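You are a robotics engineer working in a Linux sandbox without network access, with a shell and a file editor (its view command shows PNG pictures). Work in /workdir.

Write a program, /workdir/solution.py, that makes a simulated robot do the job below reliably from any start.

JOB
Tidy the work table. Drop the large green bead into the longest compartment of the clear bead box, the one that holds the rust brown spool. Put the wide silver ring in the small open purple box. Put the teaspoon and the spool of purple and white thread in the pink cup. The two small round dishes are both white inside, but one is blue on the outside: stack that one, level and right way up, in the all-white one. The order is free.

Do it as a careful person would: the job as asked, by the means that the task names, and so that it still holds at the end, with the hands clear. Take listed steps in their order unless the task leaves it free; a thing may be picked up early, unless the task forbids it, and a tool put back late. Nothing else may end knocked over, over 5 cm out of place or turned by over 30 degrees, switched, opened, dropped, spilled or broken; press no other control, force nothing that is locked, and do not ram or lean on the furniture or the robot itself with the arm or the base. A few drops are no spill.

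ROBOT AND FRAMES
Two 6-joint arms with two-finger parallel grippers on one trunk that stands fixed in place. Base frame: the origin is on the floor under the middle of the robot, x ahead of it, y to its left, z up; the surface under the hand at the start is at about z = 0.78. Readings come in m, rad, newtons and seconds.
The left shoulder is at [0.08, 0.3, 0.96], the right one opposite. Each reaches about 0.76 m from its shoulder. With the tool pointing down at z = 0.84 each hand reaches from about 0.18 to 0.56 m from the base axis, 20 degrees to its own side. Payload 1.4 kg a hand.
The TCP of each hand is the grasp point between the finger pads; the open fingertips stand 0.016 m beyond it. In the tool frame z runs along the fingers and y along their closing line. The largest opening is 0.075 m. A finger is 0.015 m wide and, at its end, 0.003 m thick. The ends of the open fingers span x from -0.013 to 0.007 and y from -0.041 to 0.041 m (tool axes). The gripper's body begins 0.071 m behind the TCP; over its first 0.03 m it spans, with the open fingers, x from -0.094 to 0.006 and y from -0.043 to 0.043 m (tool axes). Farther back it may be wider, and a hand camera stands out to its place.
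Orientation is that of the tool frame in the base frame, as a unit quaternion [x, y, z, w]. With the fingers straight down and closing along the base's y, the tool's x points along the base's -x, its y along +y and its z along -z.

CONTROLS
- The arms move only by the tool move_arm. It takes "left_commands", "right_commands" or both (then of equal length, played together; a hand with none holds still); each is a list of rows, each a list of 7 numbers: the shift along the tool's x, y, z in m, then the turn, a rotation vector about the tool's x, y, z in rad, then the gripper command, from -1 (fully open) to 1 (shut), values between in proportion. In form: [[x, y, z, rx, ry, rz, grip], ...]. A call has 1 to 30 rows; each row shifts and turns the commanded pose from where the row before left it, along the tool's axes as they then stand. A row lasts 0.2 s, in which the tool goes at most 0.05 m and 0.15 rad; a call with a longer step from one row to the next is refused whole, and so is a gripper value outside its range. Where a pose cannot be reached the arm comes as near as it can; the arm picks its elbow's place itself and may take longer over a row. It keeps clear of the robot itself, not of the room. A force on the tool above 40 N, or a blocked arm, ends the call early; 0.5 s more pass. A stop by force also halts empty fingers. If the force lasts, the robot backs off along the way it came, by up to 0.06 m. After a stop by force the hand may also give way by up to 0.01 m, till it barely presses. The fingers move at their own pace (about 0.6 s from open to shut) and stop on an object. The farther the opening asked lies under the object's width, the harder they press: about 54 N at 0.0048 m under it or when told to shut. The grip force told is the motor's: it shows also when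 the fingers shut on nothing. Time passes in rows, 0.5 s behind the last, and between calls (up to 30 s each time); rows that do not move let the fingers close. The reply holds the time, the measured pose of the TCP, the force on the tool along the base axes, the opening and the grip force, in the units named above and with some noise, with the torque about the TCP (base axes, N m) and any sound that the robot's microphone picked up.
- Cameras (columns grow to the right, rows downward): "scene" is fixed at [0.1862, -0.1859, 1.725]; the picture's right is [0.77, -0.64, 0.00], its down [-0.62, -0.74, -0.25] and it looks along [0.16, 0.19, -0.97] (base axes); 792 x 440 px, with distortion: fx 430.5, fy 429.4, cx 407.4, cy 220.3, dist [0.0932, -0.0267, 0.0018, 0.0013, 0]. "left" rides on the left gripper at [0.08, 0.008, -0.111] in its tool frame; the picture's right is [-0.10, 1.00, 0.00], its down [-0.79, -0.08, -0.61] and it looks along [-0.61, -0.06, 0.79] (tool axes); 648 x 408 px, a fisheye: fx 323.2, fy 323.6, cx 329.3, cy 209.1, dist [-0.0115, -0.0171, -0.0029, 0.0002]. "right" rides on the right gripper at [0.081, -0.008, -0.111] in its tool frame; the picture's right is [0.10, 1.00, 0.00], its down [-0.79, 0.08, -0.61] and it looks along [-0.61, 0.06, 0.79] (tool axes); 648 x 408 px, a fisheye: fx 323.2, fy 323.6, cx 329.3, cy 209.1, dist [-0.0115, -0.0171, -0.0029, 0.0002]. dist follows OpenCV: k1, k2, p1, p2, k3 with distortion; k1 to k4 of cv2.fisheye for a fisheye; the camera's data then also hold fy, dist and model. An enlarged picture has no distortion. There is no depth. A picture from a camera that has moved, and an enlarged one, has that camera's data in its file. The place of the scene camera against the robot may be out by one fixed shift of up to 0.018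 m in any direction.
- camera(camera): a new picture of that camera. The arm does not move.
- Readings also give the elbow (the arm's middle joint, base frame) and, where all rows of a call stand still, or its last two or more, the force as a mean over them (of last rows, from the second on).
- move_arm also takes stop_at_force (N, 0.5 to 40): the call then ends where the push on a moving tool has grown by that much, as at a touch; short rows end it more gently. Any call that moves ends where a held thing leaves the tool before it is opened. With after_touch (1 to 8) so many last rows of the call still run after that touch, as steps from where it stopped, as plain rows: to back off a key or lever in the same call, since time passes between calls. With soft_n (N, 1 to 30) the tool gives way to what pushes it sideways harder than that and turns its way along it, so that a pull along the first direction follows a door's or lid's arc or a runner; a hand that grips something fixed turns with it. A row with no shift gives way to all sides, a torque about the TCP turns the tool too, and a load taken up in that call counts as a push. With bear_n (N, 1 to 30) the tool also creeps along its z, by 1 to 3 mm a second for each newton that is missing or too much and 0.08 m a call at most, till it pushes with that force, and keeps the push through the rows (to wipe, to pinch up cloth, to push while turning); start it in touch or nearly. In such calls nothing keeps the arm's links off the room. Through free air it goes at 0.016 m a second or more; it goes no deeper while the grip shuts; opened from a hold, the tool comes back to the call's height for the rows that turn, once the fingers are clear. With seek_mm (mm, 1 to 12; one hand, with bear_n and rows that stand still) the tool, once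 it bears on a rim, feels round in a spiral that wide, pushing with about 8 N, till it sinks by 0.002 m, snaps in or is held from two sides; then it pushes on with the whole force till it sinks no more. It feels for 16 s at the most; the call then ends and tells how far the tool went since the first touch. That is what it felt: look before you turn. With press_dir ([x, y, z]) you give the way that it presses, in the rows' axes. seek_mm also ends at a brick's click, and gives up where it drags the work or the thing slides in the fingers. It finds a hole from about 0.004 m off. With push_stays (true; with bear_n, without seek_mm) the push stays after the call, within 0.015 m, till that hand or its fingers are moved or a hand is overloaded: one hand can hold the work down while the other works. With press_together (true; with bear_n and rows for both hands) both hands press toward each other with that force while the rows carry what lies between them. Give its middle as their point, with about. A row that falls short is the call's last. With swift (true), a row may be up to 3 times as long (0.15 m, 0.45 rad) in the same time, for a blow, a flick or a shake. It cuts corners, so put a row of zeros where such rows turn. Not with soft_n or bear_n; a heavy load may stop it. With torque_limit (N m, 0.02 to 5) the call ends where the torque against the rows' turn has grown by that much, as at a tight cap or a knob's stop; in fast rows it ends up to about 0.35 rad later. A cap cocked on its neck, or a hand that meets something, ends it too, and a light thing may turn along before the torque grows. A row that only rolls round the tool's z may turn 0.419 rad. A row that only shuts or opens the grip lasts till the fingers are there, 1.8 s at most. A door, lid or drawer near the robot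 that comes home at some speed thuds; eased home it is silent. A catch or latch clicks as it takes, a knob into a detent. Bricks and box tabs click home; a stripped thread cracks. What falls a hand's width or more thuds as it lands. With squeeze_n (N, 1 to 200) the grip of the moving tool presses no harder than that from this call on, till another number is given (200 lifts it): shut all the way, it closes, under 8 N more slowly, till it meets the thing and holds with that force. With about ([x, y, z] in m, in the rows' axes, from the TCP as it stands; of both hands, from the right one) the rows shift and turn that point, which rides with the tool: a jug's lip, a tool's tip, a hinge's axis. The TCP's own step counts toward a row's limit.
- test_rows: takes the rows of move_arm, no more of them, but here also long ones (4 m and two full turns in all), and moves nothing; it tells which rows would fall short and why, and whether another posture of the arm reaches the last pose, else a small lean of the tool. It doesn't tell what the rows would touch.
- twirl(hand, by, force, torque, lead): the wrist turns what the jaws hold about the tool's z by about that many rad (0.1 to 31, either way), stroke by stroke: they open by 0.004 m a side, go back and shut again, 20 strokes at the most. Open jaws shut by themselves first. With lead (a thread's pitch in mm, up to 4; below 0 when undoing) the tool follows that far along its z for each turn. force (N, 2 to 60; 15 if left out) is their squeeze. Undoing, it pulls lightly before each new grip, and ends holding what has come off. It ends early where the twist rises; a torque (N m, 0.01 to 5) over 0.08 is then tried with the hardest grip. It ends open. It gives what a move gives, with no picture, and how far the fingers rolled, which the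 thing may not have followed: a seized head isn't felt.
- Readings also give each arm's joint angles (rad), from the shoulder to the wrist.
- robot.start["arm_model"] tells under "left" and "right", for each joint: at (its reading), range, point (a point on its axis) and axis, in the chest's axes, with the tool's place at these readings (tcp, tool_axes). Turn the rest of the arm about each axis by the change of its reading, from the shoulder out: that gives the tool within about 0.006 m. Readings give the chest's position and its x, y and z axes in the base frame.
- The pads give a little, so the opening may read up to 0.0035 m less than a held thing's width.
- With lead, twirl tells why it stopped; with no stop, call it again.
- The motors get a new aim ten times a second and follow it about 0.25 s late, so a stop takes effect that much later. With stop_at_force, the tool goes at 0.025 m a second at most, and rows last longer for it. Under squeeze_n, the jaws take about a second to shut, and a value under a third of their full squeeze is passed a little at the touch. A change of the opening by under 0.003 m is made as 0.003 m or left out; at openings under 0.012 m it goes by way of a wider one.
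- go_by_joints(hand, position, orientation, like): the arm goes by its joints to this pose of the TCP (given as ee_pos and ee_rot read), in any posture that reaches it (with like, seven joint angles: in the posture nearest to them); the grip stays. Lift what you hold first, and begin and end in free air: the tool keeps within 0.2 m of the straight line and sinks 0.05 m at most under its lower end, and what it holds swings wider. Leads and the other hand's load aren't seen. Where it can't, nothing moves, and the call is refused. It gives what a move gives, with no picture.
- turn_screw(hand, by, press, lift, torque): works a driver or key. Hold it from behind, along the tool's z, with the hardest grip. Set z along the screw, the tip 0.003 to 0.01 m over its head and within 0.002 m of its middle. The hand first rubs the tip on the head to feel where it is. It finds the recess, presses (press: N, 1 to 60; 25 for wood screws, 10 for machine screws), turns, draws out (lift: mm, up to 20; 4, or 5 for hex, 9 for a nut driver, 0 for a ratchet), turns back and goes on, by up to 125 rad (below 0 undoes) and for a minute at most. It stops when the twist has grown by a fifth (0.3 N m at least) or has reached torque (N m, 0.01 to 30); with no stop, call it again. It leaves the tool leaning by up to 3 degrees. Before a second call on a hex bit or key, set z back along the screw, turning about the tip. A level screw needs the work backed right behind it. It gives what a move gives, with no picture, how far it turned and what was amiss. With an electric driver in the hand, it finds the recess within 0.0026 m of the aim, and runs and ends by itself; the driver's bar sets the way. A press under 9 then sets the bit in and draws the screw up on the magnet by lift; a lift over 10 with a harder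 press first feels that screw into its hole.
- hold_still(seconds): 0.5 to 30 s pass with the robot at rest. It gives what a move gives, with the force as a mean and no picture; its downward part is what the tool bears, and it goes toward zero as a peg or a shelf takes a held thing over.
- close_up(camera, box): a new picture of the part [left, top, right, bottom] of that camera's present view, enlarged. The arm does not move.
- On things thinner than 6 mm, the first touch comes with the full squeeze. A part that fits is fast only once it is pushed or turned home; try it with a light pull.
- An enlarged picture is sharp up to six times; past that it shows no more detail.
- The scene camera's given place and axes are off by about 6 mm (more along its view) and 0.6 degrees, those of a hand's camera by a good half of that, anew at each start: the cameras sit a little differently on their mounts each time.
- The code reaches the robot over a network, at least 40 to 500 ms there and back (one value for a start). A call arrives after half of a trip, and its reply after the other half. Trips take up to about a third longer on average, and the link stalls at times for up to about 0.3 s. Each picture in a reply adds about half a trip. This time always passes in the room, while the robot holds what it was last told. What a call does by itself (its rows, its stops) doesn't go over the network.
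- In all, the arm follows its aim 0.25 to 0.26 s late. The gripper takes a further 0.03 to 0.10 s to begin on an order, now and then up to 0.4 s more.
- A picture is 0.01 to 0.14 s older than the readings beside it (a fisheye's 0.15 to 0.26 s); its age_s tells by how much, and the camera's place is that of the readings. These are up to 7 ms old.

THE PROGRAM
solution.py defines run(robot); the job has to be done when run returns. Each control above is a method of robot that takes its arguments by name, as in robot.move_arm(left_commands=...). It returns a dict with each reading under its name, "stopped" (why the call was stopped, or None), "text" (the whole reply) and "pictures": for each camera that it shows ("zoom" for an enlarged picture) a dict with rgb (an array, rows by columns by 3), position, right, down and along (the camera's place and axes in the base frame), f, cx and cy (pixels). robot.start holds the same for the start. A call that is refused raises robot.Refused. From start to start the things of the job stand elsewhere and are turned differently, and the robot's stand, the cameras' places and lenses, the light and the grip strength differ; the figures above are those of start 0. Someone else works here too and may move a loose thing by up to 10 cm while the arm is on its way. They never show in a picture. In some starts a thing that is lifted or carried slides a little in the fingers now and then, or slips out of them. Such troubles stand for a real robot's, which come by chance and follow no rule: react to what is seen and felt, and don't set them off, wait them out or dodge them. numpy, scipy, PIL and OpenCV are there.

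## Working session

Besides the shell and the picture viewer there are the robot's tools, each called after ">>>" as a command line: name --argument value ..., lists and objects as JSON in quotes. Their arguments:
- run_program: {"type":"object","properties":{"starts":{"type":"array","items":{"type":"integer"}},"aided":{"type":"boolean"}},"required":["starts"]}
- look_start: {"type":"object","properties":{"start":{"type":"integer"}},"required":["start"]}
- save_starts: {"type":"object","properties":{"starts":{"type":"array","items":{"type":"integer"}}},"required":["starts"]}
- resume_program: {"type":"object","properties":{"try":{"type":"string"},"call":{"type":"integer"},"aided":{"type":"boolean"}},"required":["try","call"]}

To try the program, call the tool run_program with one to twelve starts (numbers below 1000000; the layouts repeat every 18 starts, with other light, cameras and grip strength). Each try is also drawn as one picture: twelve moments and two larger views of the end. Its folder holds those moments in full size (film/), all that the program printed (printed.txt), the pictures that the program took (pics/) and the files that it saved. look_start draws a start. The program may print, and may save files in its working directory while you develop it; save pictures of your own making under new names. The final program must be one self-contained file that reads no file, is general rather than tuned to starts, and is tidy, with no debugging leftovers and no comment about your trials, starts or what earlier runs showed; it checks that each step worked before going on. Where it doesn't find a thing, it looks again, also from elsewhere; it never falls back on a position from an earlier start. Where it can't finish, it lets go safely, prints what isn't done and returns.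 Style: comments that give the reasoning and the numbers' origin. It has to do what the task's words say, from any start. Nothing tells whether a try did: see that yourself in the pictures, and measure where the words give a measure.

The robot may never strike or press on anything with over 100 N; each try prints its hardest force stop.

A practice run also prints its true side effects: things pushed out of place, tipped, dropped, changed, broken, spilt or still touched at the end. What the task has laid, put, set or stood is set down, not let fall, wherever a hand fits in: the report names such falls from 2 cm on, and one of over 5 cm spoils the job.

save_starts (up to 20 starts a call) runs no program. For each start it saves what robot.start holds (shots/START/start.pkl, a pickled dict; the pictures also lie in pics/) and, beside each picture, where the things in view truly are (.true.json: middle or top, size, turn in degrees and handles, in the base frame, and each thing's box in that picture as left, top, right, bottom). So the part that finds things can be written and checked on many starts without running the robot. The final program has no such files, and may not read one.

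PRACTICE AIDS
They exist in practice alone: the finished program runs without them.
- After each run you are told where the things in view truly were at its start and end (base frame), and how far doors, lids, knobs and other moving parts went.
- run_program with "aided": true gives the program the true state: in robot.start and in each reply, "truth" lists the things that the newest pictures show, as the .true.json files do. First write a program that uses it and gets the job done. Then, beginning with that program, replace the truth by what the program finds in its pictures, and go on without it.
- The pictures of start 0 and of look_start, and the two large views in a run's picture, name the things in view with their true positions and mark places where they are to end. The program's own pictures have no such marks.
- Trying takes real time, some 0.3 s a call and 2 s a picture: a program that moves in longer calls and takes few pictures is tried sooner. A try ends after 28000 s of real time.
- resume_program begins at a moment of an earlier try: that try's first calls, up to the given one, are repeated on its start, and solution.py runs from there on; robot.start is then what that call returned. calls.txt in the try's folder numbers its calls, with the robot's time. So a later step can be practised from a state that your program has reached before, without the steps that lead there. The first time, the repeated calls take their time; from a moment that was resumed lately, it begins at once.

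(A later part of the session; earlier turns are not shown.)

```bash
cd /workdir; ls; wc -l src/*.py dev/*.py; cat build.sh; cat src/a_base.py
```

```text
__pycache__
build.sh
calfit.py
common.py
dev
mont.py
off.py
pics
plan_test.py
pnp.py
reg.py
runs
shots
solution.py
src
start0
t1.py
t10.py
t11.py
t2.py
t3.py
t4.py
t5.py
t6.py
t7.py
t8.py
t9.py
v
  304 src/a_base.py
  255 src/b_view.py
  263 src/c_things.py
  254 src/d_bench.py
  232 src/e_jobs.py
  185 src/f_work.py
   84 src/k0.py
   34 dev/log.py
   17 dev/survey.py
 1628 total
#!/bin/bash
# usage: build.sh [dev tail]   -> solution.py
cd /workdir
cat src/a_base.py src/b_view.py $(ls src/[c-j]_*.py 2>/dev/null) > solution.py
if [ -n "$1" ]; then cat dev/log.py "$@" >> solution.py; fi
python3 -m py_compile solution.py && wc -l solution.py
"""Tidy the bead table with two arms and their hand cameras.

The arms' readings are off by several degrees, so the program first looks at the
table from a number of postures and works out the joints' true zeros from the
grain of the wood. The same pictures show where the things stand. Each thing is
then looked at again from close by before it is taken, and so is its goal before
it is let go; what has moved or slipped meanwhile is found and taken anew.

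Lengths are in metres, angles in radians, places in the base frame. A pose is a
pair (TCP, tool axes as columns). Sizes of things were measured in pictures.
"""
import itertools

import cv2
import numpy as np
from scipy.ndimage import distance_transform_edt, map_coordinates
from scipy.optimize import least_squares, minimize
from scipy.spatial.distance import cdist
from scipy.spatial.transform import Rotation

TABLE = 0.78                        # the table top, as the task gives it
UP = np.array([0.0, 0.0, 1.0])
DOWN_AXES = np.diag([-1.0, 1.0, -1.0])   # fingers down, camera toward the robot
FULL_OPENING = 0.075
TIP = 0.016                         # the fingertips stand this far beyond the TCP
rad = np.radians


class Setback(Exception):
    """A step did not work out; it is begun again after a fresh look."""


# ------------------------------------------------------------------ geometry

def unit(v):
    return v / np.linalg.norm(v, axis=-1, keepdims=True)


def wrap(angle):
    return (angle + np.pi) % (2 * np.pi) - np.pi


def turn(vector):
    return Rotation.from_rotvec(vector).as_matrix()


def turn_between(a, b):
    """Rotation vector, in the base frame, that takes the axes a to the axes b."""
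    return Rotation.from_matrix(b @ np.swapaxes(a, -1, -2)).as_rotvec()


def heading_of(v):
    return np.arctan2(v[..., 1], v[..., 0])


def level(heading):
    """The level unit vector with this heading."""
    return np.stack([np.cos(heading), np.sin(heading), np.zeros_like(heading)], -1)


def tool_axes(heading, tilt=0.0, roll=0.0):
    """Fingers leaning by tilt from straight down toward heading. With no roll they
    close level and the camera is on the side away from heading: low for a tilt
    above zero, high for one below."""
    angles = np.stack(np.broadcast_arrays(heading, -np.asarray(tilt), -np.asarray(roll)), -1)
    return Rotation.from_euler("ZYZ", angles).as_matrix() @ DOWN_AXES


def apply(axes, v):
    return np.einsum("...ij,...j->...i", axes, v)


def grid(*ranges):
    """Every combination of the given values, one array for each range."""
    return [g.ravel() for g in np.meshgrid(*ranges, indexing="ij")]


class Kinematics:
    """One arm in closed form: a turn about the vertical, three parallel pitch
    joints, then yaw and roll about one point. Works on whole arrays of postures."""

    JOINTS = [0, 1, 3, 4, 5, 6]     # the third of the seven readings is no joint

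    def __init__(self, model, chest, sign):
        points = np.array(model["point"])[self.JOINTS] + chest
        at = np.array(model["at"])[self.JOINTS]
        roll_axis = unit(np.array(model["axis"][6]))
        base, shoulder, elbow, wrist, yaw_point, roll_point = points
        hub = roll_point + roll_axis * ((yaw_point - roll_point) @ roll_axis)
        self.sign = sign            # the right arm (-1) mirrors the left (+1)
        self.limits = np.array(model["range"])[self.JOINTS]
        self.base = np.array([base[0], base[1], shoulder[2]])
        self.neck, self.upper, self.fore, self.link = (
            np.linalg.norm(b - a) for a, b in
            ((self.base, shoulder), (shoulder, elbow), (elbow, wrist), (wrist, hub)))
        self.bend = at[1] + at[2] - np.arccos((wrist - elbow)[2] / self.fore)
        self.hub_to_tcp = np.array(model["tool_axes"]) @ (model["tcp"] + chest - hub)
        self.shift = np.zeros(3)    # where the whole arm truly stands, less where it is said to

    def chain(self, q):
        """Elbow, wrist, the hub of yaw and roll, TCP and tool axes at the angles q."""
        q = np.moveaxis(q, -1, 0)
        azimuth, pitch = -self.sign * q[0], q[1] + q[2] + q[3]
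        out = level(azimuth)

        def limb(length, angle):
            return length * (np.sin(angle)[..., None] * out + np.cos(angle)[..., None] * UP)

        elbow = self.base + self.shift + self.neck * out + limb(self.upper, q[1])
        wrist = elbow + limb(self.fore, q[1] + q[2] - self.bend)
        hub = wrist + limb(self.link, pitch)
        hand = np.stack([pitch - np.pi, self.sign * (q[4] - np.pi / 2), self.sign * q[5]], -1)
        axes = turn(azimuth[..., None] * UP) @ Rotation.from_euler("YXZ", hand).as_matrix() @ DOWN_AXES
        return elbow, wrist, hub, hub + axes @ self.hub_to_tcp, axes

    def pose(self, q):
        return self.chain(q)[3:]

    def solve(self, tcp, axes):
        """The angles for a pose, elbow up; NaN where it is out of reach."""
        hub = tcp - axes @ self.hub_to_tcp - self.base - self.shift
        azimuth = heading_of(hub)
        m = turn(-azimuth[..., None] * UP) @ axes @ DOWN_AXES
        pitch = np.arctan2(m[..., 0, 2], m[..., 2, 2]) + np.pi
        yaw = -np.arcsin(np.clip(m[..., 1, 2], -1, 1))
        roll = np.arctan2(m[..., 1, 0], m[..., 1, 1])
        out = np.hypot(hub[..., 0], hub[..., 1]) - self.neck - self.link * np.sin(pitch)
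        up = hub[..., 2] - self.link * np.cos(pitch)
        cos = (out ** 2 + up ** 2 - self.upper ** 2 - self.fore ** 2) / (2 * self.upper * self.fore)
        fold = np.where(np.abs(cos) < 1, np.arccos(np.clip(cos, -1, 1)), np.nan)
        lift = np.arctan2(out, up) - np.arctan2(self.fore * np.sin(fold), self.upper + self.fore * cos)
        elbow = fold + self.bend
        return np.stack([-self.sign * azimuth, lift, elbow, wrap(pitch - lift - elbow),
                         np.pi / 2 + self.sign * yaw, self.sign * roll], -1)

    def slack(self, q):
        """How far the nearest joint is from its end (a straight elbow counts as one)."""
        room = np.minimum(q - self.limits[:, 0], self.limits[:, 1] - q).min(-1)
        return np.nan_to_num(np.minimum(room, (q[..., 2] - self.bend) / 2 - 0.1), nan=-1.0)


# A finger in tool axes, as sections (z, least x, thickness): its edge on the
# camera's side runs straight at x = FINGER_FRONT, the other slants at 45 degrees.
FINGER = np.array([[TIP, -0.006, 0.003], [-0.013, -0.033, 0.007],
                   [-0.035, -0.053, 0.015], [-0.060, -0.097, 0.025]])
FINGER_FRONT = 0.006
# The rest of the hand as balls (x, y, z, radius): the rail, the motor, the camera.
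HAND_BALLS = np.array(
    [[x, y, -0.076, 0.016] for x in (-0.082, -0.057, -0.033, -0.008) for y in (-0.03, 0.0, 0.03)]
    + [[-0.044, 0.0, z, 0.032] for z in (-0.105, -0.135)]
    + [[-0.084, 0.0, -0.1, 0.016], [0.02, 0.0, -0.122, 0.012], [0.05, 0.0, -0.122, 0.012],
       [0.087, 0.0, -0.12, 0.026]])


def finger_points(opening, side, depths):
    """Points round one finger's sections at these depths (tool axes)."""
    back = np.interp(-depths, -FINGER[:, 0], FINGER[:, 1])
    thick = np.interp(-depths, -FINGER[:, 0], FINGER[:, 2])
    return np.concatenate([
        np.stack([back + (FINGER_FRONT - back) * a, side * (opening / 2 + thick * b), depths], -1)
        for a in (0.0, 0.33, 0.67, 1.0) for b in (0.0, 1.0)])


# ------------------------------------------------------------------ moving

class Arm:
    """One arm. Poses given to it and read from it are true ones: the readings
    with the joints' zero errors taken out."""

    def __init__(self, robot, name, readings):
        self.robot, self.name, self.readings = robot, name, readings
        self.sign = 1 if name == "left" else -1
        self.kin = Kinematics(robot.start["arm_model"][name],
                              np.array(robot.start["chest position"]), self.sign)
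        self.zeros = np.zeros(6)    # true angles less read angles
        self.mount = np.zeros(6)    # the camera's turn and shift on its mount, tool axes
        self.wood = None            # the table's colour in this hand's camera
        self.command = self.kin.pose(self.read_angles)
        self.aim = self.read_angles  # where the joints are meant to be, as read
        self.asked_opening = FULL_OPENING
        self.held = None            # the thing in the fingers, posed in tool axes

    @property
    def read_angles(self):
        return np.array(self.readings[self.name + "_joint angles"])[Kinematics.JOINTS]

    @property
    def angles(self):
        return self.read_angles + self.zeros

    @property
    def intended(self):
        return self.aim + self.zeros

    @property
    def pose(self):
        return self.kin.pose(self.angles)

    @property
    def opening(self):
        return self.readings[self.name + "_opening"]

    def carried(self):
        return self.held.out_of(*self.pose)

    def slack(self, q):
        return np.minimum(self.kin.slack(q), self.kin.slack(q - self.zeros))

    def send(self, rows, **options):
        """Play rows. True if they ran to their end."""
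        grip = float(np.clip(1 - 2 * self.asked_opening / FULL_OPENING, -1, 1))
        for first in range(0, len(rows), 30):
            batch = [[*map(float, row), grip] for row in rows[first:first + 30]]
            reply = self.robot.move_arm(**{self.name + "_commands": batch}, **options)
            self.readings.update(reply)
            if reply["stopped"]:
                self.aim = self.read_angles
                self.command = self.kin.pose(self.aim)
                return False
        return True

    def steer(self, tcps, axes, speed):
        """Lead the commanded pose through these poses at about speed (m/s)."""
        # A row lasts 0.2 s and may turn by 0.15 rad; slow moves turn slowly too.
        reach, swing = 0.2 * speed, min(0.14, speed)
        tcps = np.concatenate([self.command[0][None], tcps])
        axes = np.concatenate([self.command[1][None], axes])
        shifts, turns = np.diff(tcps, axis=0), turn_between(axes[:-1], axes[1:])
        cost = np.maximum(np.linalg.norm(shifts, axis=1) / reach, np.linalg.norm(turns, axis=1) / swing)
        marks = np.concatenate([[0], np.cumsum(cost + 1e-9)])
        count = int(np.ceil(marks[-1])) + (marks[-1] > 2)
        steps = np.ones(count)
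        if marks[-1] > 2:           # half steps at both ends keep the soft arm from swinging
            steps[[0, -1]] = 0.5
        rows, (tcp, frame) = [], self.command
        for at in np.interp(np.cumsum(steps) / steps.sum() * marks[-1], marks, np.arange(len(marks))):
            k = min(int(at), len(shifts) - 1)
            new_tcp, new_frame = tcps[k] + (at - k) * shifts[k], turn((at - k) * turns[k]) @ axes[k]
            rows.append([*(new_tcp - tcp) @ frame, *turn_between(frame, new_frame) @ frame])
            tcp, frame = new_tcp, new_frame
        self.command = tcp, frame
        # The still row lets the arm arrive before it is read or a picture is taken.
        if not self.send(rows + [[0] * 6]):
            raise Setback(f"the {self.name} arm was stopped: {self.readings['stopped']}")

    def follow(self, path, speed=0.2):
        """Go through a row of true postures."""
        self.aim = path[-1] - self.zeros
        self.steer(*self.kin.pose(path - self.zeros), speed)

    def straight_path(self, tcp, axes):
        """True postures along the straight line from the present aim to a pose."""
        start, frame = self.kin.pose(self.intended)
        return straight_path(self, (start, frame), (tcp, axes))

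    def slide(self, tcp, axes=None, speed=0.06):
        """Go straight to a nearby pose. The command keeps its present lead over the
        tool, since friction and sag change little on a short way."""
        old_tcp, old_axes = self.kin.pose(self.aim)
        if axes is None:
            axes = self.kin.pose(self.intended)[1]
        path = self.straight_path(tcp, axes)
        if self.slack(path[1:]).min() < -0.03:
            raise Setback(f"the {self.name} arm cannot reach along its way")
        self.aim = path[-1] - self.zeros
        tcps, frames = self.kin.pose(path - self.zeros)
        self.steer(tcps + self.command[0] - old_tcp, self.command[1] @ old_axes.T @ frames, speed)

    def settle(self, tolerance=0.0015, rounds=4, free=(1, 1, 1)):
        """Work off what friction leaves between the aim and the tool, along the
        base axes marked in free. Returns what is left."""
        tcp, axes = self.kin.pose(self.aim)
        for _ in range(rounds):
            now, frame = self.kin.pose(self.read_angles)
            miss = (tcp - now) * free
            if np.linalg.norm(miss) < tolerance:
                break
            # Joints break loose with a jerk, so less than the whole miss is asked;
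            # a lead of 0.025 m is twice the friction's and means something is in the way.
            lead = np.clip(self.command[0] + 0.8 * miss - tcp, -0.025, 0.025)
            twist = turn(0.5 * turn_between(frame, axes))
            self.steer((tcp + lead)[None], (twist @ self.command[1])[None], 0.06)
        return tcp - self.kin.pose(self.read_angles)[0]

    def set_opening(self, opening, squeeze=200):
        self.asked_opening = opening
        self.send([[0] * 6], squeeze_n=squeeze)

    def look(self):
        picture = self.robot.camera(camera=self.name)["pictures"][self.name]
        return View(self, picture)


def straight_path(arm, start, end):
    swing = turn_between(start[1], end[1])
    count = int(max(np.linalg.norm(end[0] - start[0]) / 0.01, np.linalg.norm(swing) / 0.05)) + 2
    part = np.linspace(0, 1, count)[:, None]
    return arm.kin.solve(start[0] + part * (end[0] - start[0]), turn(part * swing) @ start[1])


def joint_path(start, end):
    return np.linspace(start, end, int(np.abs(end - start).max() / 0.03) + 2)
```

```bash
cd /workdir; cat src/b_view.py
```

```text
# ------------------------------------------------------------------ seeing

# Tints of the things, as View.balanced_colours gives them; several where shade changes them.
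TINTS = {
    "wood": [(0.0, 0.0)], "grey": [(-0.13, 0.18)], "green": [(-0.62, -0.15), (-0.45, -0.08)],
    "pink": [(0.12, 0.31), (0.21, 0.24)], "mat": [(0.40, 0.53)], "rust": [(0.44, 0.11), (0.55, 0.0)],
    "purple": [(0.06, 0.66), (0.16, 0.87), (0.16, 0.60)], "thread": [(-0.08, 0.42), (-0.07, 0.54)],
    "navy": [(-0.5, 0.58), (-0.35, 0.45)], "yellow": [(0.1, -0.4), (0.25, -0.6)]}


def above_surround(image, clear):
    steps = np.clip(image * clear * 100 + 128, 0, 255).astype(np.uint8)
    return image - (cv2.medianBlur(steps, 81).astype(np.float32) - 127.5) / 100


def camera_pose(arm, angles, seat_position, seat_axes):
    """True place and axes (right, down, along as columns) of a hand's camera, and of its tool."""
    tcp, tool = arm.kin.pose(angles + arm.zeros)
    return tcp + apply(tool, seat_position + arm.mount[3:]), tool @ turn(arm.mount[:3]) @ seat_axes, tcp, tool


class View:
    """One picture of a hand's fisheye camera, with the place it was taken from."""

    def __init__(self, arm, picture):
        self.arm, self.rgb = arm, picture["rgb"]
        self.focal = np.array([picture["f"], picture["fy"]])
        self.middle = np.array([picture["cx"], picture["cy"]])
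        self.lens = np.append(picture["dist"][::-1], 1.0)
        self.angles, self.opening = arm.read_angles, arm.opening
        tcp, tool = arm.kin.pose(self.angles)
        self.seat = ((picture["position"] - tcp + arm.kin.shift) @ tool,
                     tool.T @ np.array([picture["right"], picture["down"], picture["along"]]).T)
        self.play = np.zeros(6)     # what the joints' backlash adds in this one picture
        self.place()
        self.tint, self.light = self.balanced_colours()
        self.classes = {}

    def balanced_colours(self):
        """Each pixel's tint (log red and log blue over green) and log brightness, with
        the wood as zero: that takes out the camera's cast and exposure."""
        smooth = cv2.GaussianBlur(self.rgb.astype(np.float32), (0, 0), 0.8) + 8
        hue, saturation, value = cv2.split(cv2.cvtColor(smooth, cv2.COLOR_RGB2HSV))
        wood = self.clear & (hue > 20) & (hue < 55) & (saturation > 0.1) & (saturation < 0.4) & (value > 70)
        if wood.sum() > 4000 or self.arm.wood is None:
            self.arm.wood = np.median(smooth[wood if wood.any() else self.clear], 0)
        logs = np.log(smooth / self.arm.wood)
        return logs[..., ::2] - logs[..., 1:2], logs.mean(2)

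    def colour(self, name):
        """For each pixel how surely it is of this colour, from 0 to 1."""
        if not self.classes:
            weights = {key: sum(np.exp(-((self.tint - np.float32(tint)) ** 2).sum(2) / (2 * 0.07 ** 2))
                                for tint in tints) for key, tints in TINTS.items()}
            total = sum(weights.values()) + 1e-12
            self.classes = {key: weight / total for key, weight in weights.items()}
            lit = np.clip((self.light + 0.75) / 0.3, 0, 1)
            grey = self.classes.pop("grey")
            # Bare metal has no colour of its own; it is paler or brighter than what lies round it.
            paler = self.tint @ np.float32([-0.58, 0.81])
            shine = above_surround(paler, self.clear) / 0.2 + np.maximum(above_surround(self.light, self.clear), 0) / 0.6
            self.classes.update(white=grey * lit, black=(grey + self.classes["navy"]) * (1 - lit),
                                silver=np.clip(shine, 0, 1) * (grey + self.classes["wood"]))
            # Through the clear box shows whatever it holds; dark and blue lie both in it and beside it.
            self.classes["clear"] = 1 - self.classes["mat"] - self.classes["wood"] - np.maximum(
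                self.classes["navy"], self.classes["black"]) / 2
        return self.classes[name]

    def place(self):
        """Work out the true poses by what is known of the arm's errors now."""
        self.position, self.axes, self.tcp, self.tool = camera_pose(self.arm, self.angles + self.play, *self.seat)
        self.clear = self.clear_of_hand()

    def pixels(self, points):
        return self.pixels_of_rays((points - self.position) @ self.axes)

    def pixels_of_rays(self, rays):
        side = np.hypot(rays[..., 0], rays[..., 1]) + 1e-9
        angle = np.minimum(np.arctan2(side, rays[..., 2]), 1.5)
        scale = angle * np.polyval(self.lens, angle ** 2) / side
        return self.middle + self.focal * rays[..., :2] * scale[..., None]

    def rays(self, pixels):
        """Unit rays through pixels, in the camera's axes."""
        flat = (pixels - self.middle) / self.focal
        size = np.linalg.norm(flat, axis=-1, keepdims=True) + 1e-9
        angle = size
        for _ in range(6):
            angle = size / np.polyval(self.lens, angle ** 2)
        return np.concatenate([flat / size * np.sin(angle), np.cos(angle)], -1)

    def on_plane(self, pixels, height):
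        return meet_plane(self.position, self.rays(pixels) @ self.axes.T, height)

    def from_tool(self, points):
        return self.tcp + points @ self.tool.T

    def clear_of_hand(self):
        """The pixels that show neither the hand itself nor the lens's black corners."""
        rows, columns = self.rgb.shape[:2]
        clear = np.zeros((rows, columns), np.uint8)
        cv2.circle(clear, tuple(map(int, self.middle)), int(self.focal[0]), 1, -1)
        depths = np.linspace(TIP, -0.062, 9)
        parts = [finger_points(self.opening, side, depths[k:k + 2]) for side in (-1, 1) for k in range(8)]
        parts += [np.stack(grid([-0.097, 0.008], [y, y + 0.025], [-0.055, -0.08, -0.1, -0.15]), -1)
                  for y in np.arange(-0.075, 0.07, 0.025)]
        for part in parts:
            outline = cv2.convexHull(self.pixels(self.from_tool(part)).astype(np.int32))
            cv2.fillConvexPoly(clear, outline, 0)
        return cv2.erode(clear, np.ones((7, 7), np.uint8)) > 0

    def sample(self, image, points):
        """The values of an image of this view where these points (a 2-D array of them) show."""
        return cv2.remap(image, self.pixels(points).astype(np.float32), None, cv2.INTER_LINEAR)

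    def sharpness(self, points):
        """About how many pixels show a square millimetre of a level surface at these points."""
        away = self.position - points
        return away[..., 2] / np.linalg.norm(away, axis=-1) ** 3 * (self.focal[0] / 1000) ** 2

    def sees(self, points):
        return self.sample(self.clear.astype(np.float32), points) > 0.99


def meet_plane(origin, rays, height):
    return origin + rays * ((height - origin[..., 2]) / np.minimum(rays[..., 2], -0.05))[..., None]


def plane_points(low, high, step, height):
    """A level grid of points; its first index runs along x, its second along y."""
    x, y = np.meshgrid(np.arange(low[0], high[0], step), np.arange(low[1], high[1], step), indexing="ij")
    return np.stack([x, y, np.full_like(x, height)], -1)


# ------------------------------------------------------------------ calibrating

REACH_LOW, REACH_HIGH = (0.15, -0.6), (0.9, 0.6)    # the part of the table within reach


def fingertip_pixels(views):
    """Where the two open fingertips show. They stay put and dark in all pictures
    of a hand while what lies behind them changes."""
    view = views[0]
    image = np.percentile([v.rgb.max(2) for v in views], 70, axis=0).astype(np.float32)
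    tips = []
    for expected in view.pixels(view.from_tool(TIP_MARKS)):
        # The mount's error of some 3 mm moves a tip by up to 25 pixels.
        corner = np.round(expected).astype(int) - 30
        patch = cv2.resize(image[corner[1]:corner[1] + 70, corner[0]:corner[0] + 60], None,
                           fx=4, fy=4, interpolation=cv2.INTER_CUBIC)
        dark = patch < (np.median(patch[:30]) + np.percentile(patch[-30:], 10)) / 2
        _, labels, stats, _ = cv2.connectedComponentsWithStats(dark.astype(np.uint8))
        rows, columns = np.nonzero(labels == 1 + np.argmax(stats[1:, cv2.CC_STAT_AREA]))
        end = rows < rows.min() + 10
        tips.append(corner + (np.array([columns[end].mean(), rows.min() - 0.5]) - 1.5) / 4)
    return np.array(tips)


# The corners of the open fingertips that stand highest in the picture.
TIP_MARKS = np.array([[FINGER_FRONT, y, TIP] for y in (-0.0392, 0.0392)])


def grain_map(view, points):
    """The table's fine pattern as seen from above, evened in contrast, and where it is usable."""
    grey = view.sample(np.log(view.rgb.mean(2, dtype=np.float32) + 10), points)
    fine = cv2.GaussianBlur(grey, (0, 0), 0.8) - cv2.GaussianBlur(grey, (0, 0), 5)
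    fine /= np.sqrt(cv2.GaussianBlur(fine ** 2, (0, 0), 8) + 1e-5)
    away = points - view.position
    steep = np.linalg.norm(away, axis=-1) < -1.9 * away[..., 2]     # seen from 32 degrees up or more
    return fine, view.sees(points) & steep


def match_grain(views, step, search):
    """Find the same patches of table in pairs of views. Returns for each match the
    two views' numbers, the two rays, and whether the patch is of the knitted mat."""
    points = plane_points(REACH_LOW, REACH_HIGH, step, TABLE)
    half, room = int(0.021 / step), int(search / step)
    maps = [grain_map(view, points) for view in views]
    window = (2 * half, 2 * half)
    wood = [cv2.blur(v.sample(v.colour("wood"), points), window) > 0.8 for v in views]
    mat = [cv2.blur(v.sample(v.colour("mat"), points), window) > 0.8 for v in views]
    whole = [cv2.erode(seen.astype(np.uint8), np.ones(window, np.uint8)) > 0 for _, seen in maps]
    spots = np.zeros(points.shape[:2], bool)
    edge = half + room
    spots[edge:-edge:half, edge:-edge:half] = True
    matches = []
    for a, b in itertools.combinations(range(len(views)), 2):
        both = np.argwhere(spots & whole[a] & whole[b] & (wood[a] | mat[a]))
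        for i, j in both[::len(both) // 40 + 1]:
            fit = cv2.matchTemplate(maps[b][0][i - edge:i + edge, j - edge:j + edge],
                                    maps[a][0][i - half:i + half, j - half:j + half], cv2.TM_CCOEFF_NORMED)
            _, best, _, (column, row) = cv2.minMaxLoc(fit)
            if best > 0.55 and 0 < row < 2 * room and 0 < column < 2 * room:
                shift = [row - room + peak_offset(fit[row - 1:row + 2, column]),
                         column - room + peak_offset(fit[row, column - 1:column + 2]), 0]
                matches.append([a, b, *unit((points[i, j] - views[a].position) @ views[a].axes),
                                *unit((points[i, j] + step * np.array(shift) - views[b].position) @ views[b].axes),
                                mat[a][i, j]])
    return np.array(matches).reshape(-1, 9)


def peak_offset(three):
    return 0.5 * (three[0] - three[2]) / min(three[0] - 2 * three[1] + three[2], -1e-6)


def calibrate(arms, views):
    """Fit the arms' errors so that all views agree on the table's pattern and the
    fingertips show where they are. Returns the number of matches that then agree."""
    own = [[k for k, view in enumerate(views) if view.arm is arm] for arm in arms]
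    tips = [fingertip_pixels([views[k] for k in ks]) for ks in own]
    angles = np.array([view.angles for view in views])
    seats = [np.array([view.seat[k] for view in views]) for k in (0, 1)]
    told = [arm.kin.pose(angles[ks])[0].mean(0) for arm, ks in zip(arms, own)]
    # Expected sizes of the unknowns, from the task's figures: per arm six zeros, the
    # mount's turn and shift and the arm's shift; the mat's thickness; per view the joints' play.
    spread = np.concatenate([np.tile([0.05] * 6 + [0.006] * 3 + [0.004] * 3 + [0.02] * 3, 2), [0.004],
                             np.tile([0.002, 0.002, 0.002, 0.005, 0.005, 0.005], len(views))])

    def adopt(x):
        x = np.append(x, np.zeros(len(spread) - len(x))) * spread
        for arm, errors in zip(arms, x[:30].reshape(2, 15)):
            arm.zeros, arm.mount, arm.kin.shift = errors[:6], errors[6:12], errors[12:]
        return x[30], x[31:].reshape(-1, 6)

    def misfit(x, matches, noise):
        mat, play = adopt(x)
        position, axes, others = np.zeros((len(views), 3)), np.zeros((len(views), 3, 3)), [x]
        for arm, ks, seen, middle in zip(arms, own, tips, told):
            position[ks], axes[ks], tcp, tool = camera_pose(arm, angles[ks] + play[ks], seats[0][ks], seats[1][ks])
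            marks = (tcp[:, None] + TIP_MARKS @ np.swapaxes(tool, 1, 2) - position[ks, None]) @ axes[ks]
            others.append((views[ks[0]].pixels_of_rays(marks.mean(0)) - seen).ravel() / 0.3)
            others.append((tcp.mean(0) - middle) / 0.008)   # on the whole the TCP is read about right
        a, b = matches[:, :2].astype(int).T
        height = TABLE + mat * matches[:, 8]
        gap = (meet_plane(position[a], apply(axes[a], matches[:, 2:5]), height)
               - meet_plane(position[b], apply(axes[b], matches[:, 5:8]), height))[:, :2] / noise
        size = (gap ** 2).sum(1, keepdims=True) + 1e-9
        # Wrong matches weigh little; neighbouring patches overlap, so each counts half.
        return np.concatenate([(0.5 * gap * np.sqrt(np.log1p(size) / size)).ravel(), *others])

    # From coarse to fine; the joints' play is let in only at the last stage.
    x = np.zeros(31)
    for step, search, noises in ((0.002, 0.05, (0.015, 0.004)), (0.002, 0.02, (0.002,)), (0.001, 0.005, (0.0007,))):
        matches = match_grain(views, step, search)
        if step < 0.002:
            x = np.append(x, np.zeros(6 * len(views)))
        for noise in noises:
            x = least_squares(misfit, x, args=(matches, noise), max_nfev=12, ftol=1e-4).x
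        for view, play in zip(views, adopt(x)[1]):
            view.play = play
            view.place()
    gaps = np.linalg.norm(misfit(x, matches, 0.0007)[:2 * len(matches)].reshape(-1, 2), axis=1)
    return int((gaps < 0.5).sum())
```

```bash
cd /workdir; cat src/c_things.py
```

```text
# ------------------------------------------------------------------ the things

def circle(radius, z, count=24):
    return radius * level(np.arange(count) * 2 * np.pi / count) + z * UP


def circles(*profile):
    return np.concatenate([circle(radius, z) for radius, z in profile])


def block_edges(middle, half):
    """Points along a block's edges, which a fisheye shows bent."""
    points = np.stack(grid(*[np.linspace(-1, 1, 5)] * 3), -1)
    return np.unique(middle + half * points[(np.abs(points) == 1).sum(1) >= 2], axis=0)


def lathed(profile, thickness, order=(0, 1, 2)):
    """Distance to a wall of this thickness whose line (radius, z) is turned about the z axis."""
    starts, steps = np.array(profile[:-1]), np.diff(profile, axis=0)

    def distance(points):
        x, y, z = (points[..., k] for k in order)
        r, nearest = np.hypot(x, y), np.inf
        for (r0, z0), (dr, dz) in zip(starts, steps):
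            along = np.clip(((r - r0) * dr + (z - z0) * dz) / (dr * dr + dz * dz), 0, 1)
            nearest = np.minimum(nearest, np.hypot(r - r0 - along * dr, z - z0 - along * dz))
        return nearest - thickness / 2
    return distance


def blocks(*corners):
    """Distance to blocks, each given by its lowest and its highest corner."""
    def distance(points):
        nearest = np.inf
        for low, high in corners:
            beyond = np.maximum(low - points, points - high)
            nearest = np.minimum(nearest, np.linalg.norm(np.maximum(beyond, 0), axis=-1) + np.minimum(beyond.max(-1), 0))
        return nearest
    return distance


class Shape:
    """A kind of thing in its own frame, which has its origin under the thing's middle.

    layers: for each colour the convex parts that show in it. hole: a part that does not.
    distance: of points from the solid thing. period: the turn after which it looks the same."""

    def __init__(self, layers, distance, period=0.0, hole=None):
        self.layers, self.distance, self.period, self.hole = layers, distance, period, hole
        self.points = np.concatenate([part for parts in layers.values() for part in parts])
        self.radius = np.hypot(*self.points[:, :2].T).max()
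        self.middle = (self.points[:, 2].min() + self.points[:, 2].max()) / 2 * UP

    def signed_parts(self, colour):
        return [(1, part) for part in self.layers[colour]] + ([] if self.hole is None else [(-1, self.hole)])


DISH_RADIUS, DISH_HEIGHT = 0.055, 0.024
DISH_WALL = lathed([(0.0, 0.003), (0.032, 0.003), (0.0535, 0.0225)], 0.005)
CUP_FLOOR, CUP_HEIGHT, CUP_INSIDE = 0.007, 0.075, (0.026, 0.039)    # inside radius at floor and rim
SPOOL_RADIUS, SPOOL_HALF = 0.019, 0.0455
BOX_FLOOR = 0.006
# The teaspoon's handle as (x, height, half width), and its bowl.
HANDLE = np.array([[-0.070, 0.002, 0.004], [-0.052, 0.002, 0.0047], [-0.010, 0.009, 0.0035], [0.025, 0.0125, 0.0025]])
BOWL = np.concatenate([circle(1, 0) * [0.023, 0.0145, 0] + [0.047, 0, 0.012],
                       circle(1, 0, 12) * [0.012, 0.0075, 0] + [0.047, 0, 0.003]])
# The bead box: the long compartment runs along x; its spool lies toward -x.
CASE_HALF, CASE_HEIGHT, CELL_Y, CELL_HALF = np.array([0.121, 0.086]), 0.038, -0.0215, 0.020

SHAPES = {
    "bead": Shape({"green": [circles((0.0055, 0.0), (0.0085, 0.004), (0.0085, 0.010), (0.0055, 0.014))]},
                  lathed([(0.0, 0.007), (0.002, 0.007)], 0.014)),
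    "ring": Shape({"silver": [circles((0.0145, 0.003), (0.013, 0.006))]},
                  lathed([(0.0115, 0.0029), (0.0115, 0.0031)], 0.006), hole=circle(0.009, 0.005)),
    "purple box": Shape({"purple": [block_edges([0, 0, 0.013], [0.043, 0.043, 0.013])]},
                        blocks(([-0.043, -0.043, 0], [0.043, 0.043, BOX_FLOOR]),
                               *[([-0.043, y, 0], [0.043, y + 0.003, 0.026]) for y in (-0.043, 0.04)],
                               *[([x, -0.043, 0], [x + 0.003, 0.043, 0.026]) for x in (-0.043, 0.04)]), np.pi / 2),
    "cup": Shape({"pink": [circles((0.028, 0.0), (0.0415, CUP_HEIGHT))]},
                 lathed([(0.0, 0.0055), (0.0275, 0.0055), (0.0405, 0.0735)], 0.003)),
    "spool": Shape({"thread": [circles(*[(0.0185, x) for x in np.linspace(-0.042, 0.042, 5)])[:, [2, 0, 1]]
                               + SPOOL_RADIUS * UP]},
                   lambda p: lathed([(0.013, -0.04), (0.013, 0.04)], 0.012, (1, 2, 0))(p - SPOOL_RADIUS * UP), np.pi),
    "spoon": Shape({"silver": [BOWL] + [np.array([[x, side * half, z + up] for x, z, half in HANDLE[k:k + 2]
                                                  for side in (-1, 1) for up in (-0.001, 0.001)]) for k in range(3)]},
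                   blocks(([-0.07, -0.005, 0], [-0.02, 0.005, 0.008]), ([-0.02, -0.004, 0.005], [0.025, 0.004, 0.014]),
                          ([0.025, -0.0145, 0], [0.07, 0.0145, 0.014])), 2 * np.pi),
    "white dish": Shape({"white": [circles((0.033, 0.0), (DISH_RADIUS, DISH_HEIGHT))]}, DISH_WALL),
    "blue dish": Shape({"white": [circle(DISH_RADIUS - 0.001, DISH_HEIGHT)]}, DISH_WALL),
    "bead box": Shape({"clear": [np.concatenate([block_edges([0, 0, 0], [*CASE_HALF - 0.004, 0]),
                                                 block_edges([0, 0, CASE_HEIGHT], [*CASE_HALF, 0])])],
                       "rust": [block_edges([-0.044, CELL_Y, 0.033], [0.042, 0.015, 0.002])]},
                      blocks(([*-CASE_HALF, 0], [CASE_HALF[0], CELL_Y - CELL_HALF, CASE_HEIGHT]),
                             ([-CASE_HALF[0], CELL_Y + CELL_HALF, 0], [*CASE_HALF, CASE_HEIGHT]),
                             ([*-CASE_HALF, 0], [0, 0, CASE_HEIGHT]), ([*-CASE_HALF, 0], [*CASE_HALF, 0.002]),
                             ([CASE_HALF[0] - 0.005, -CASE_HALF[1], 0], [*CASE_HALF, CASE_HEIGHT])), 2 * np.pi),
}


class Thing:
    """A thing at a pose: its origin and its axes as columns."""

    def __init__(self, name, position, axes):
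        self.name, self.shape, self.position, self.axes = name, SHAPES[name], position, axes
        self.contrast = self.seen = 0.0     # how well it matched, and how much of it was in sight

    def at(self, points):
        return self.position + points @ self.axes.T

    @property
    def middle(self):
        return self.at(self.shape.middle)

    def own(self, points):
        return (points - self.position) @ self.axes

    def distance(self, points):
        return self.shape.distance(self.own(points))

    def into(self, tcp, axes):
        """This thing, posed in a tool's axes."""
        return Thing(self.name, (self.position - tcp) @ axes, axes.T @ self.axes)

    def out_of(self, tcp, axes):
        """This thing, posed in a tool's axes, back in the base frame."""
        return Thing(self.name, tcp + axes @ self.position, axes @ self.axes)

    @property
    def level_ways(self):
        return ANY_WAY[[0, 1, 5] if self.shape.period else [0, 1]]

    def moved(self, twist):
        """This thing shifted, and turned about its middle."""
        axes = turn(twist[3:]) @ self.axes
        return Thing(self.name, self.middle + twist[:3] - axes @ self.shape.middle, axes)

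    def outlines(self, view, colour):
        return [(sign, cv2.convexHull(view.pixels(self.at(part)).astype(np.float32))[:, 0])
                for sign, part in self.shape.signed_parts(colour)]

    def silhouette(self, view, colour):
        mask = np.zeros(view.clear.shape, np.uint8)
        for sign, outline in self.outlines(view, colour):
            cv2.fillConvexPoly(mask, np.round(outline * 8).astype(np.int32), int(sign > 0), shift=3)
        return mask


# ------------------------------------------------------------------ finding things

# A thing that is there shows a contrast of 0.65 to 0.95, look-alikes up to 0.5.
SURE, FAIR = 0.55, 0.4
# The ways a fit may move a thing, each by a first step: shifts, then turns.
ANY_WAY = np.diag([0.003, 0.003, 0.003, 0.05, 0.05, 0.05])


def sum_inside(row_sums, outline):
    """The sum of an image inside a convex outline, from its running sums along the
    rows (Green's theorem). It changes smoothly with the outline, which a fit needs."""
    closed = np.concatenate([outline, outline[:1]])
    marks = np.concatenate([[0], np.cumsum(np.linalg.norm(np.diff(closed, axis=0), axis=1))])
    at = np.linspace(0, marks[-1], 161)
    x, y = np.interp(at, marks, closed[:, 0]), np.interp(at, marks, closed[:, 1])
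    return map_coordinates(row_sums, [(y[1:] + y[:-1]) / 2 + 1, (x[1:] + x[:-1]) / 2 + 0.5],
                           order=1, mode="nearest") @ np.diff(y)


def telling(view, others):
    """How much each pixel tells: nothing where it shows the hand or another known thing."""
    weight = view.clear.astype(np.float32)
    for other in others:
        for colour in other.shape.layers:
            weight *= 1 - other.silhouette(view, colour) * view.colour(colour)
    return weight


def fit(thing, views, ways, others=()):
    return best_fit([thing], views, ways, others)


def best_fit(guesses, views, ways, others):
    """Move the best of the guesses in the given ways till its outlines best enclose its colours."""
    weights = [telling(view, others) for view in views]
    sums = [(view, colour, np.pad((2 * view.colour(colour) - 1) * weight, 1).cumsum(1))
            for view, weight in zip(views, weights) for colour in guesses[0].shape.layers]

    def match(trial):
        return sum(sign * sum_inside(row_sums, outline) for view, colour, row_sums in sums
                   for sign, outline in trial.outlines(view, colour))

    def cost(x):    # the first term holds back what the pictures do not tell
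        return 0.5 * x @ x - match(thing.moved(x @ ways))

    thing, x = max(guesses, key=match), np.zeros(len(ways))
    for size in (1.5, 0.5):
        x = minimize(cost, x, method="Nelder-Mead", options={
            "initial_simplex": x + size * np.vstack([np.zeros(len(x)), np.eye(len(x))]),
            "xatol": 0.05, "fatol": 1.0, "maxfev": 60 * len(x)}).x
    return judged(thing.moved(x @ ways), views, weights)


def judged(thing, views, weights):
    """Note how much more of its colour lies within the thing's outline than just outside."""
    contrasts = []
    for colour in thing.shape.layers:
        inside, round_it, seen = np.zeros(2), np.zeros(2), [0.0]
        for view, weight in zip(views, weights):
            mask = thing.silhouette(view, colour)
            band = (cv2.dilate(mask, np.ones((13, 13), np.uint8)) - cv2.dilate(mask, np.ones((3, 3), np.uint8))) * view.clear
            inside += (view.colour(colour) * weight * mask).sum(), (weight * mask).sum()
            round_it += (view.colour(colour) * weight * band).sum(), band.sum()
            area = sum(sign * cv2.contourArea(outline) for sign, outline in thing.outlines(view, colour))
            seen.append(min(1.0, (weight * mask).sum() / (area + 1)))
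        contrasts.append((inside[0] / (inside[1] + 10) - round_it[0] / (round_it[1] + 10), max(seen)))
    thing.contrast, thing.seen = np.mean(contrasts, 0)
    return thing


def best_views(thing, views):
    """The five views that show the most of a thing."""
    points = thing.at(thing.shape.points)[None]
    return sorted(views, key=lambda view: -view.sees(points).mean() ** 2 * view.sharpness(thing.middle))[:5]


def likely_places(name, views, low, high, height, others, count=3):
    """Where on a level between the corners low and high the thing may stand: the best
    matches of its outline from above with the mean of the views' colours."""
    shape = SHAPES[name]
    step = 0.002 if shape.radius < 0.1 else 0.004
    half = int((shape.radius + 0.012) / step)
    points = plane_points(np.subtract(low, half * step), np.add(high, half * step), step, height + shape.middle[2])
    weights = [view.sample(telling(view, others), points) * view.sharpness(points) for view in views]
    total = sum(weights) + 0.5
    maps = {colour: (sum(view.sample(view.colour(colour), points) * weight
                         for view, weight in zip(views, weights)) / total).astype(np.float32) for colour in shape.layers}
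    headings = np.arange(0, shape.period + 1e-6, 0.006 / shape.radius)
    scores = []
    for heading in headings:
        score = 0
        for colour in shape.layers:
            mask = np.zeros((2 * half + 1,) * 2, np.uint8)
            for sign, part in shape.signed_parts(colour):
                flat = (part @ turn(heading * UP).T)[:, 1::-1] / step + half
                cv2.fillConvexPoly(mask, cv2.convexHull(np.round(flat * 8).astype(np.int32)), int(sign > 0), shift=3)
            band = cv2.dilate(mask, np.ones((9, 9), np.uint8)) - mask
            score += cv2.matchTemplate(maps[colour], (mask / mask.sum() - band / band.sum()).astype(np.float32), cv2.TM_CCORR)
        scores.append(score)
    best, turned, places = np.max(scores, 0), np.argmax(scores, 0), []
    for _ in range(count):
        i, j = np.unravel_index(best.argmax(), best.shape)
        if best[i, j] < 0.1:
            break
        places.append(Thing(name, points[i + half, j + half] - shape.middle, turn(headings[turned[i, j]] * UP)))
        cv2.circle(best, (int(j), int(i)), int(shape.radius / step), 0, -1)
    return places


def candidates(name, views, low, high, height, others):
    """All fair matches of a thing standing on that level, the best first."""
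    found = [fit(guess, best_views(guess, views), guess.level_ways, others)
             for guess in likely_places(name, views, low, high, height, others)]
    return sorted((thing for thing in found if thing.contrast > FAIR and thing.seen > 0.4), key=lambda thing: -thing.contrast)
```

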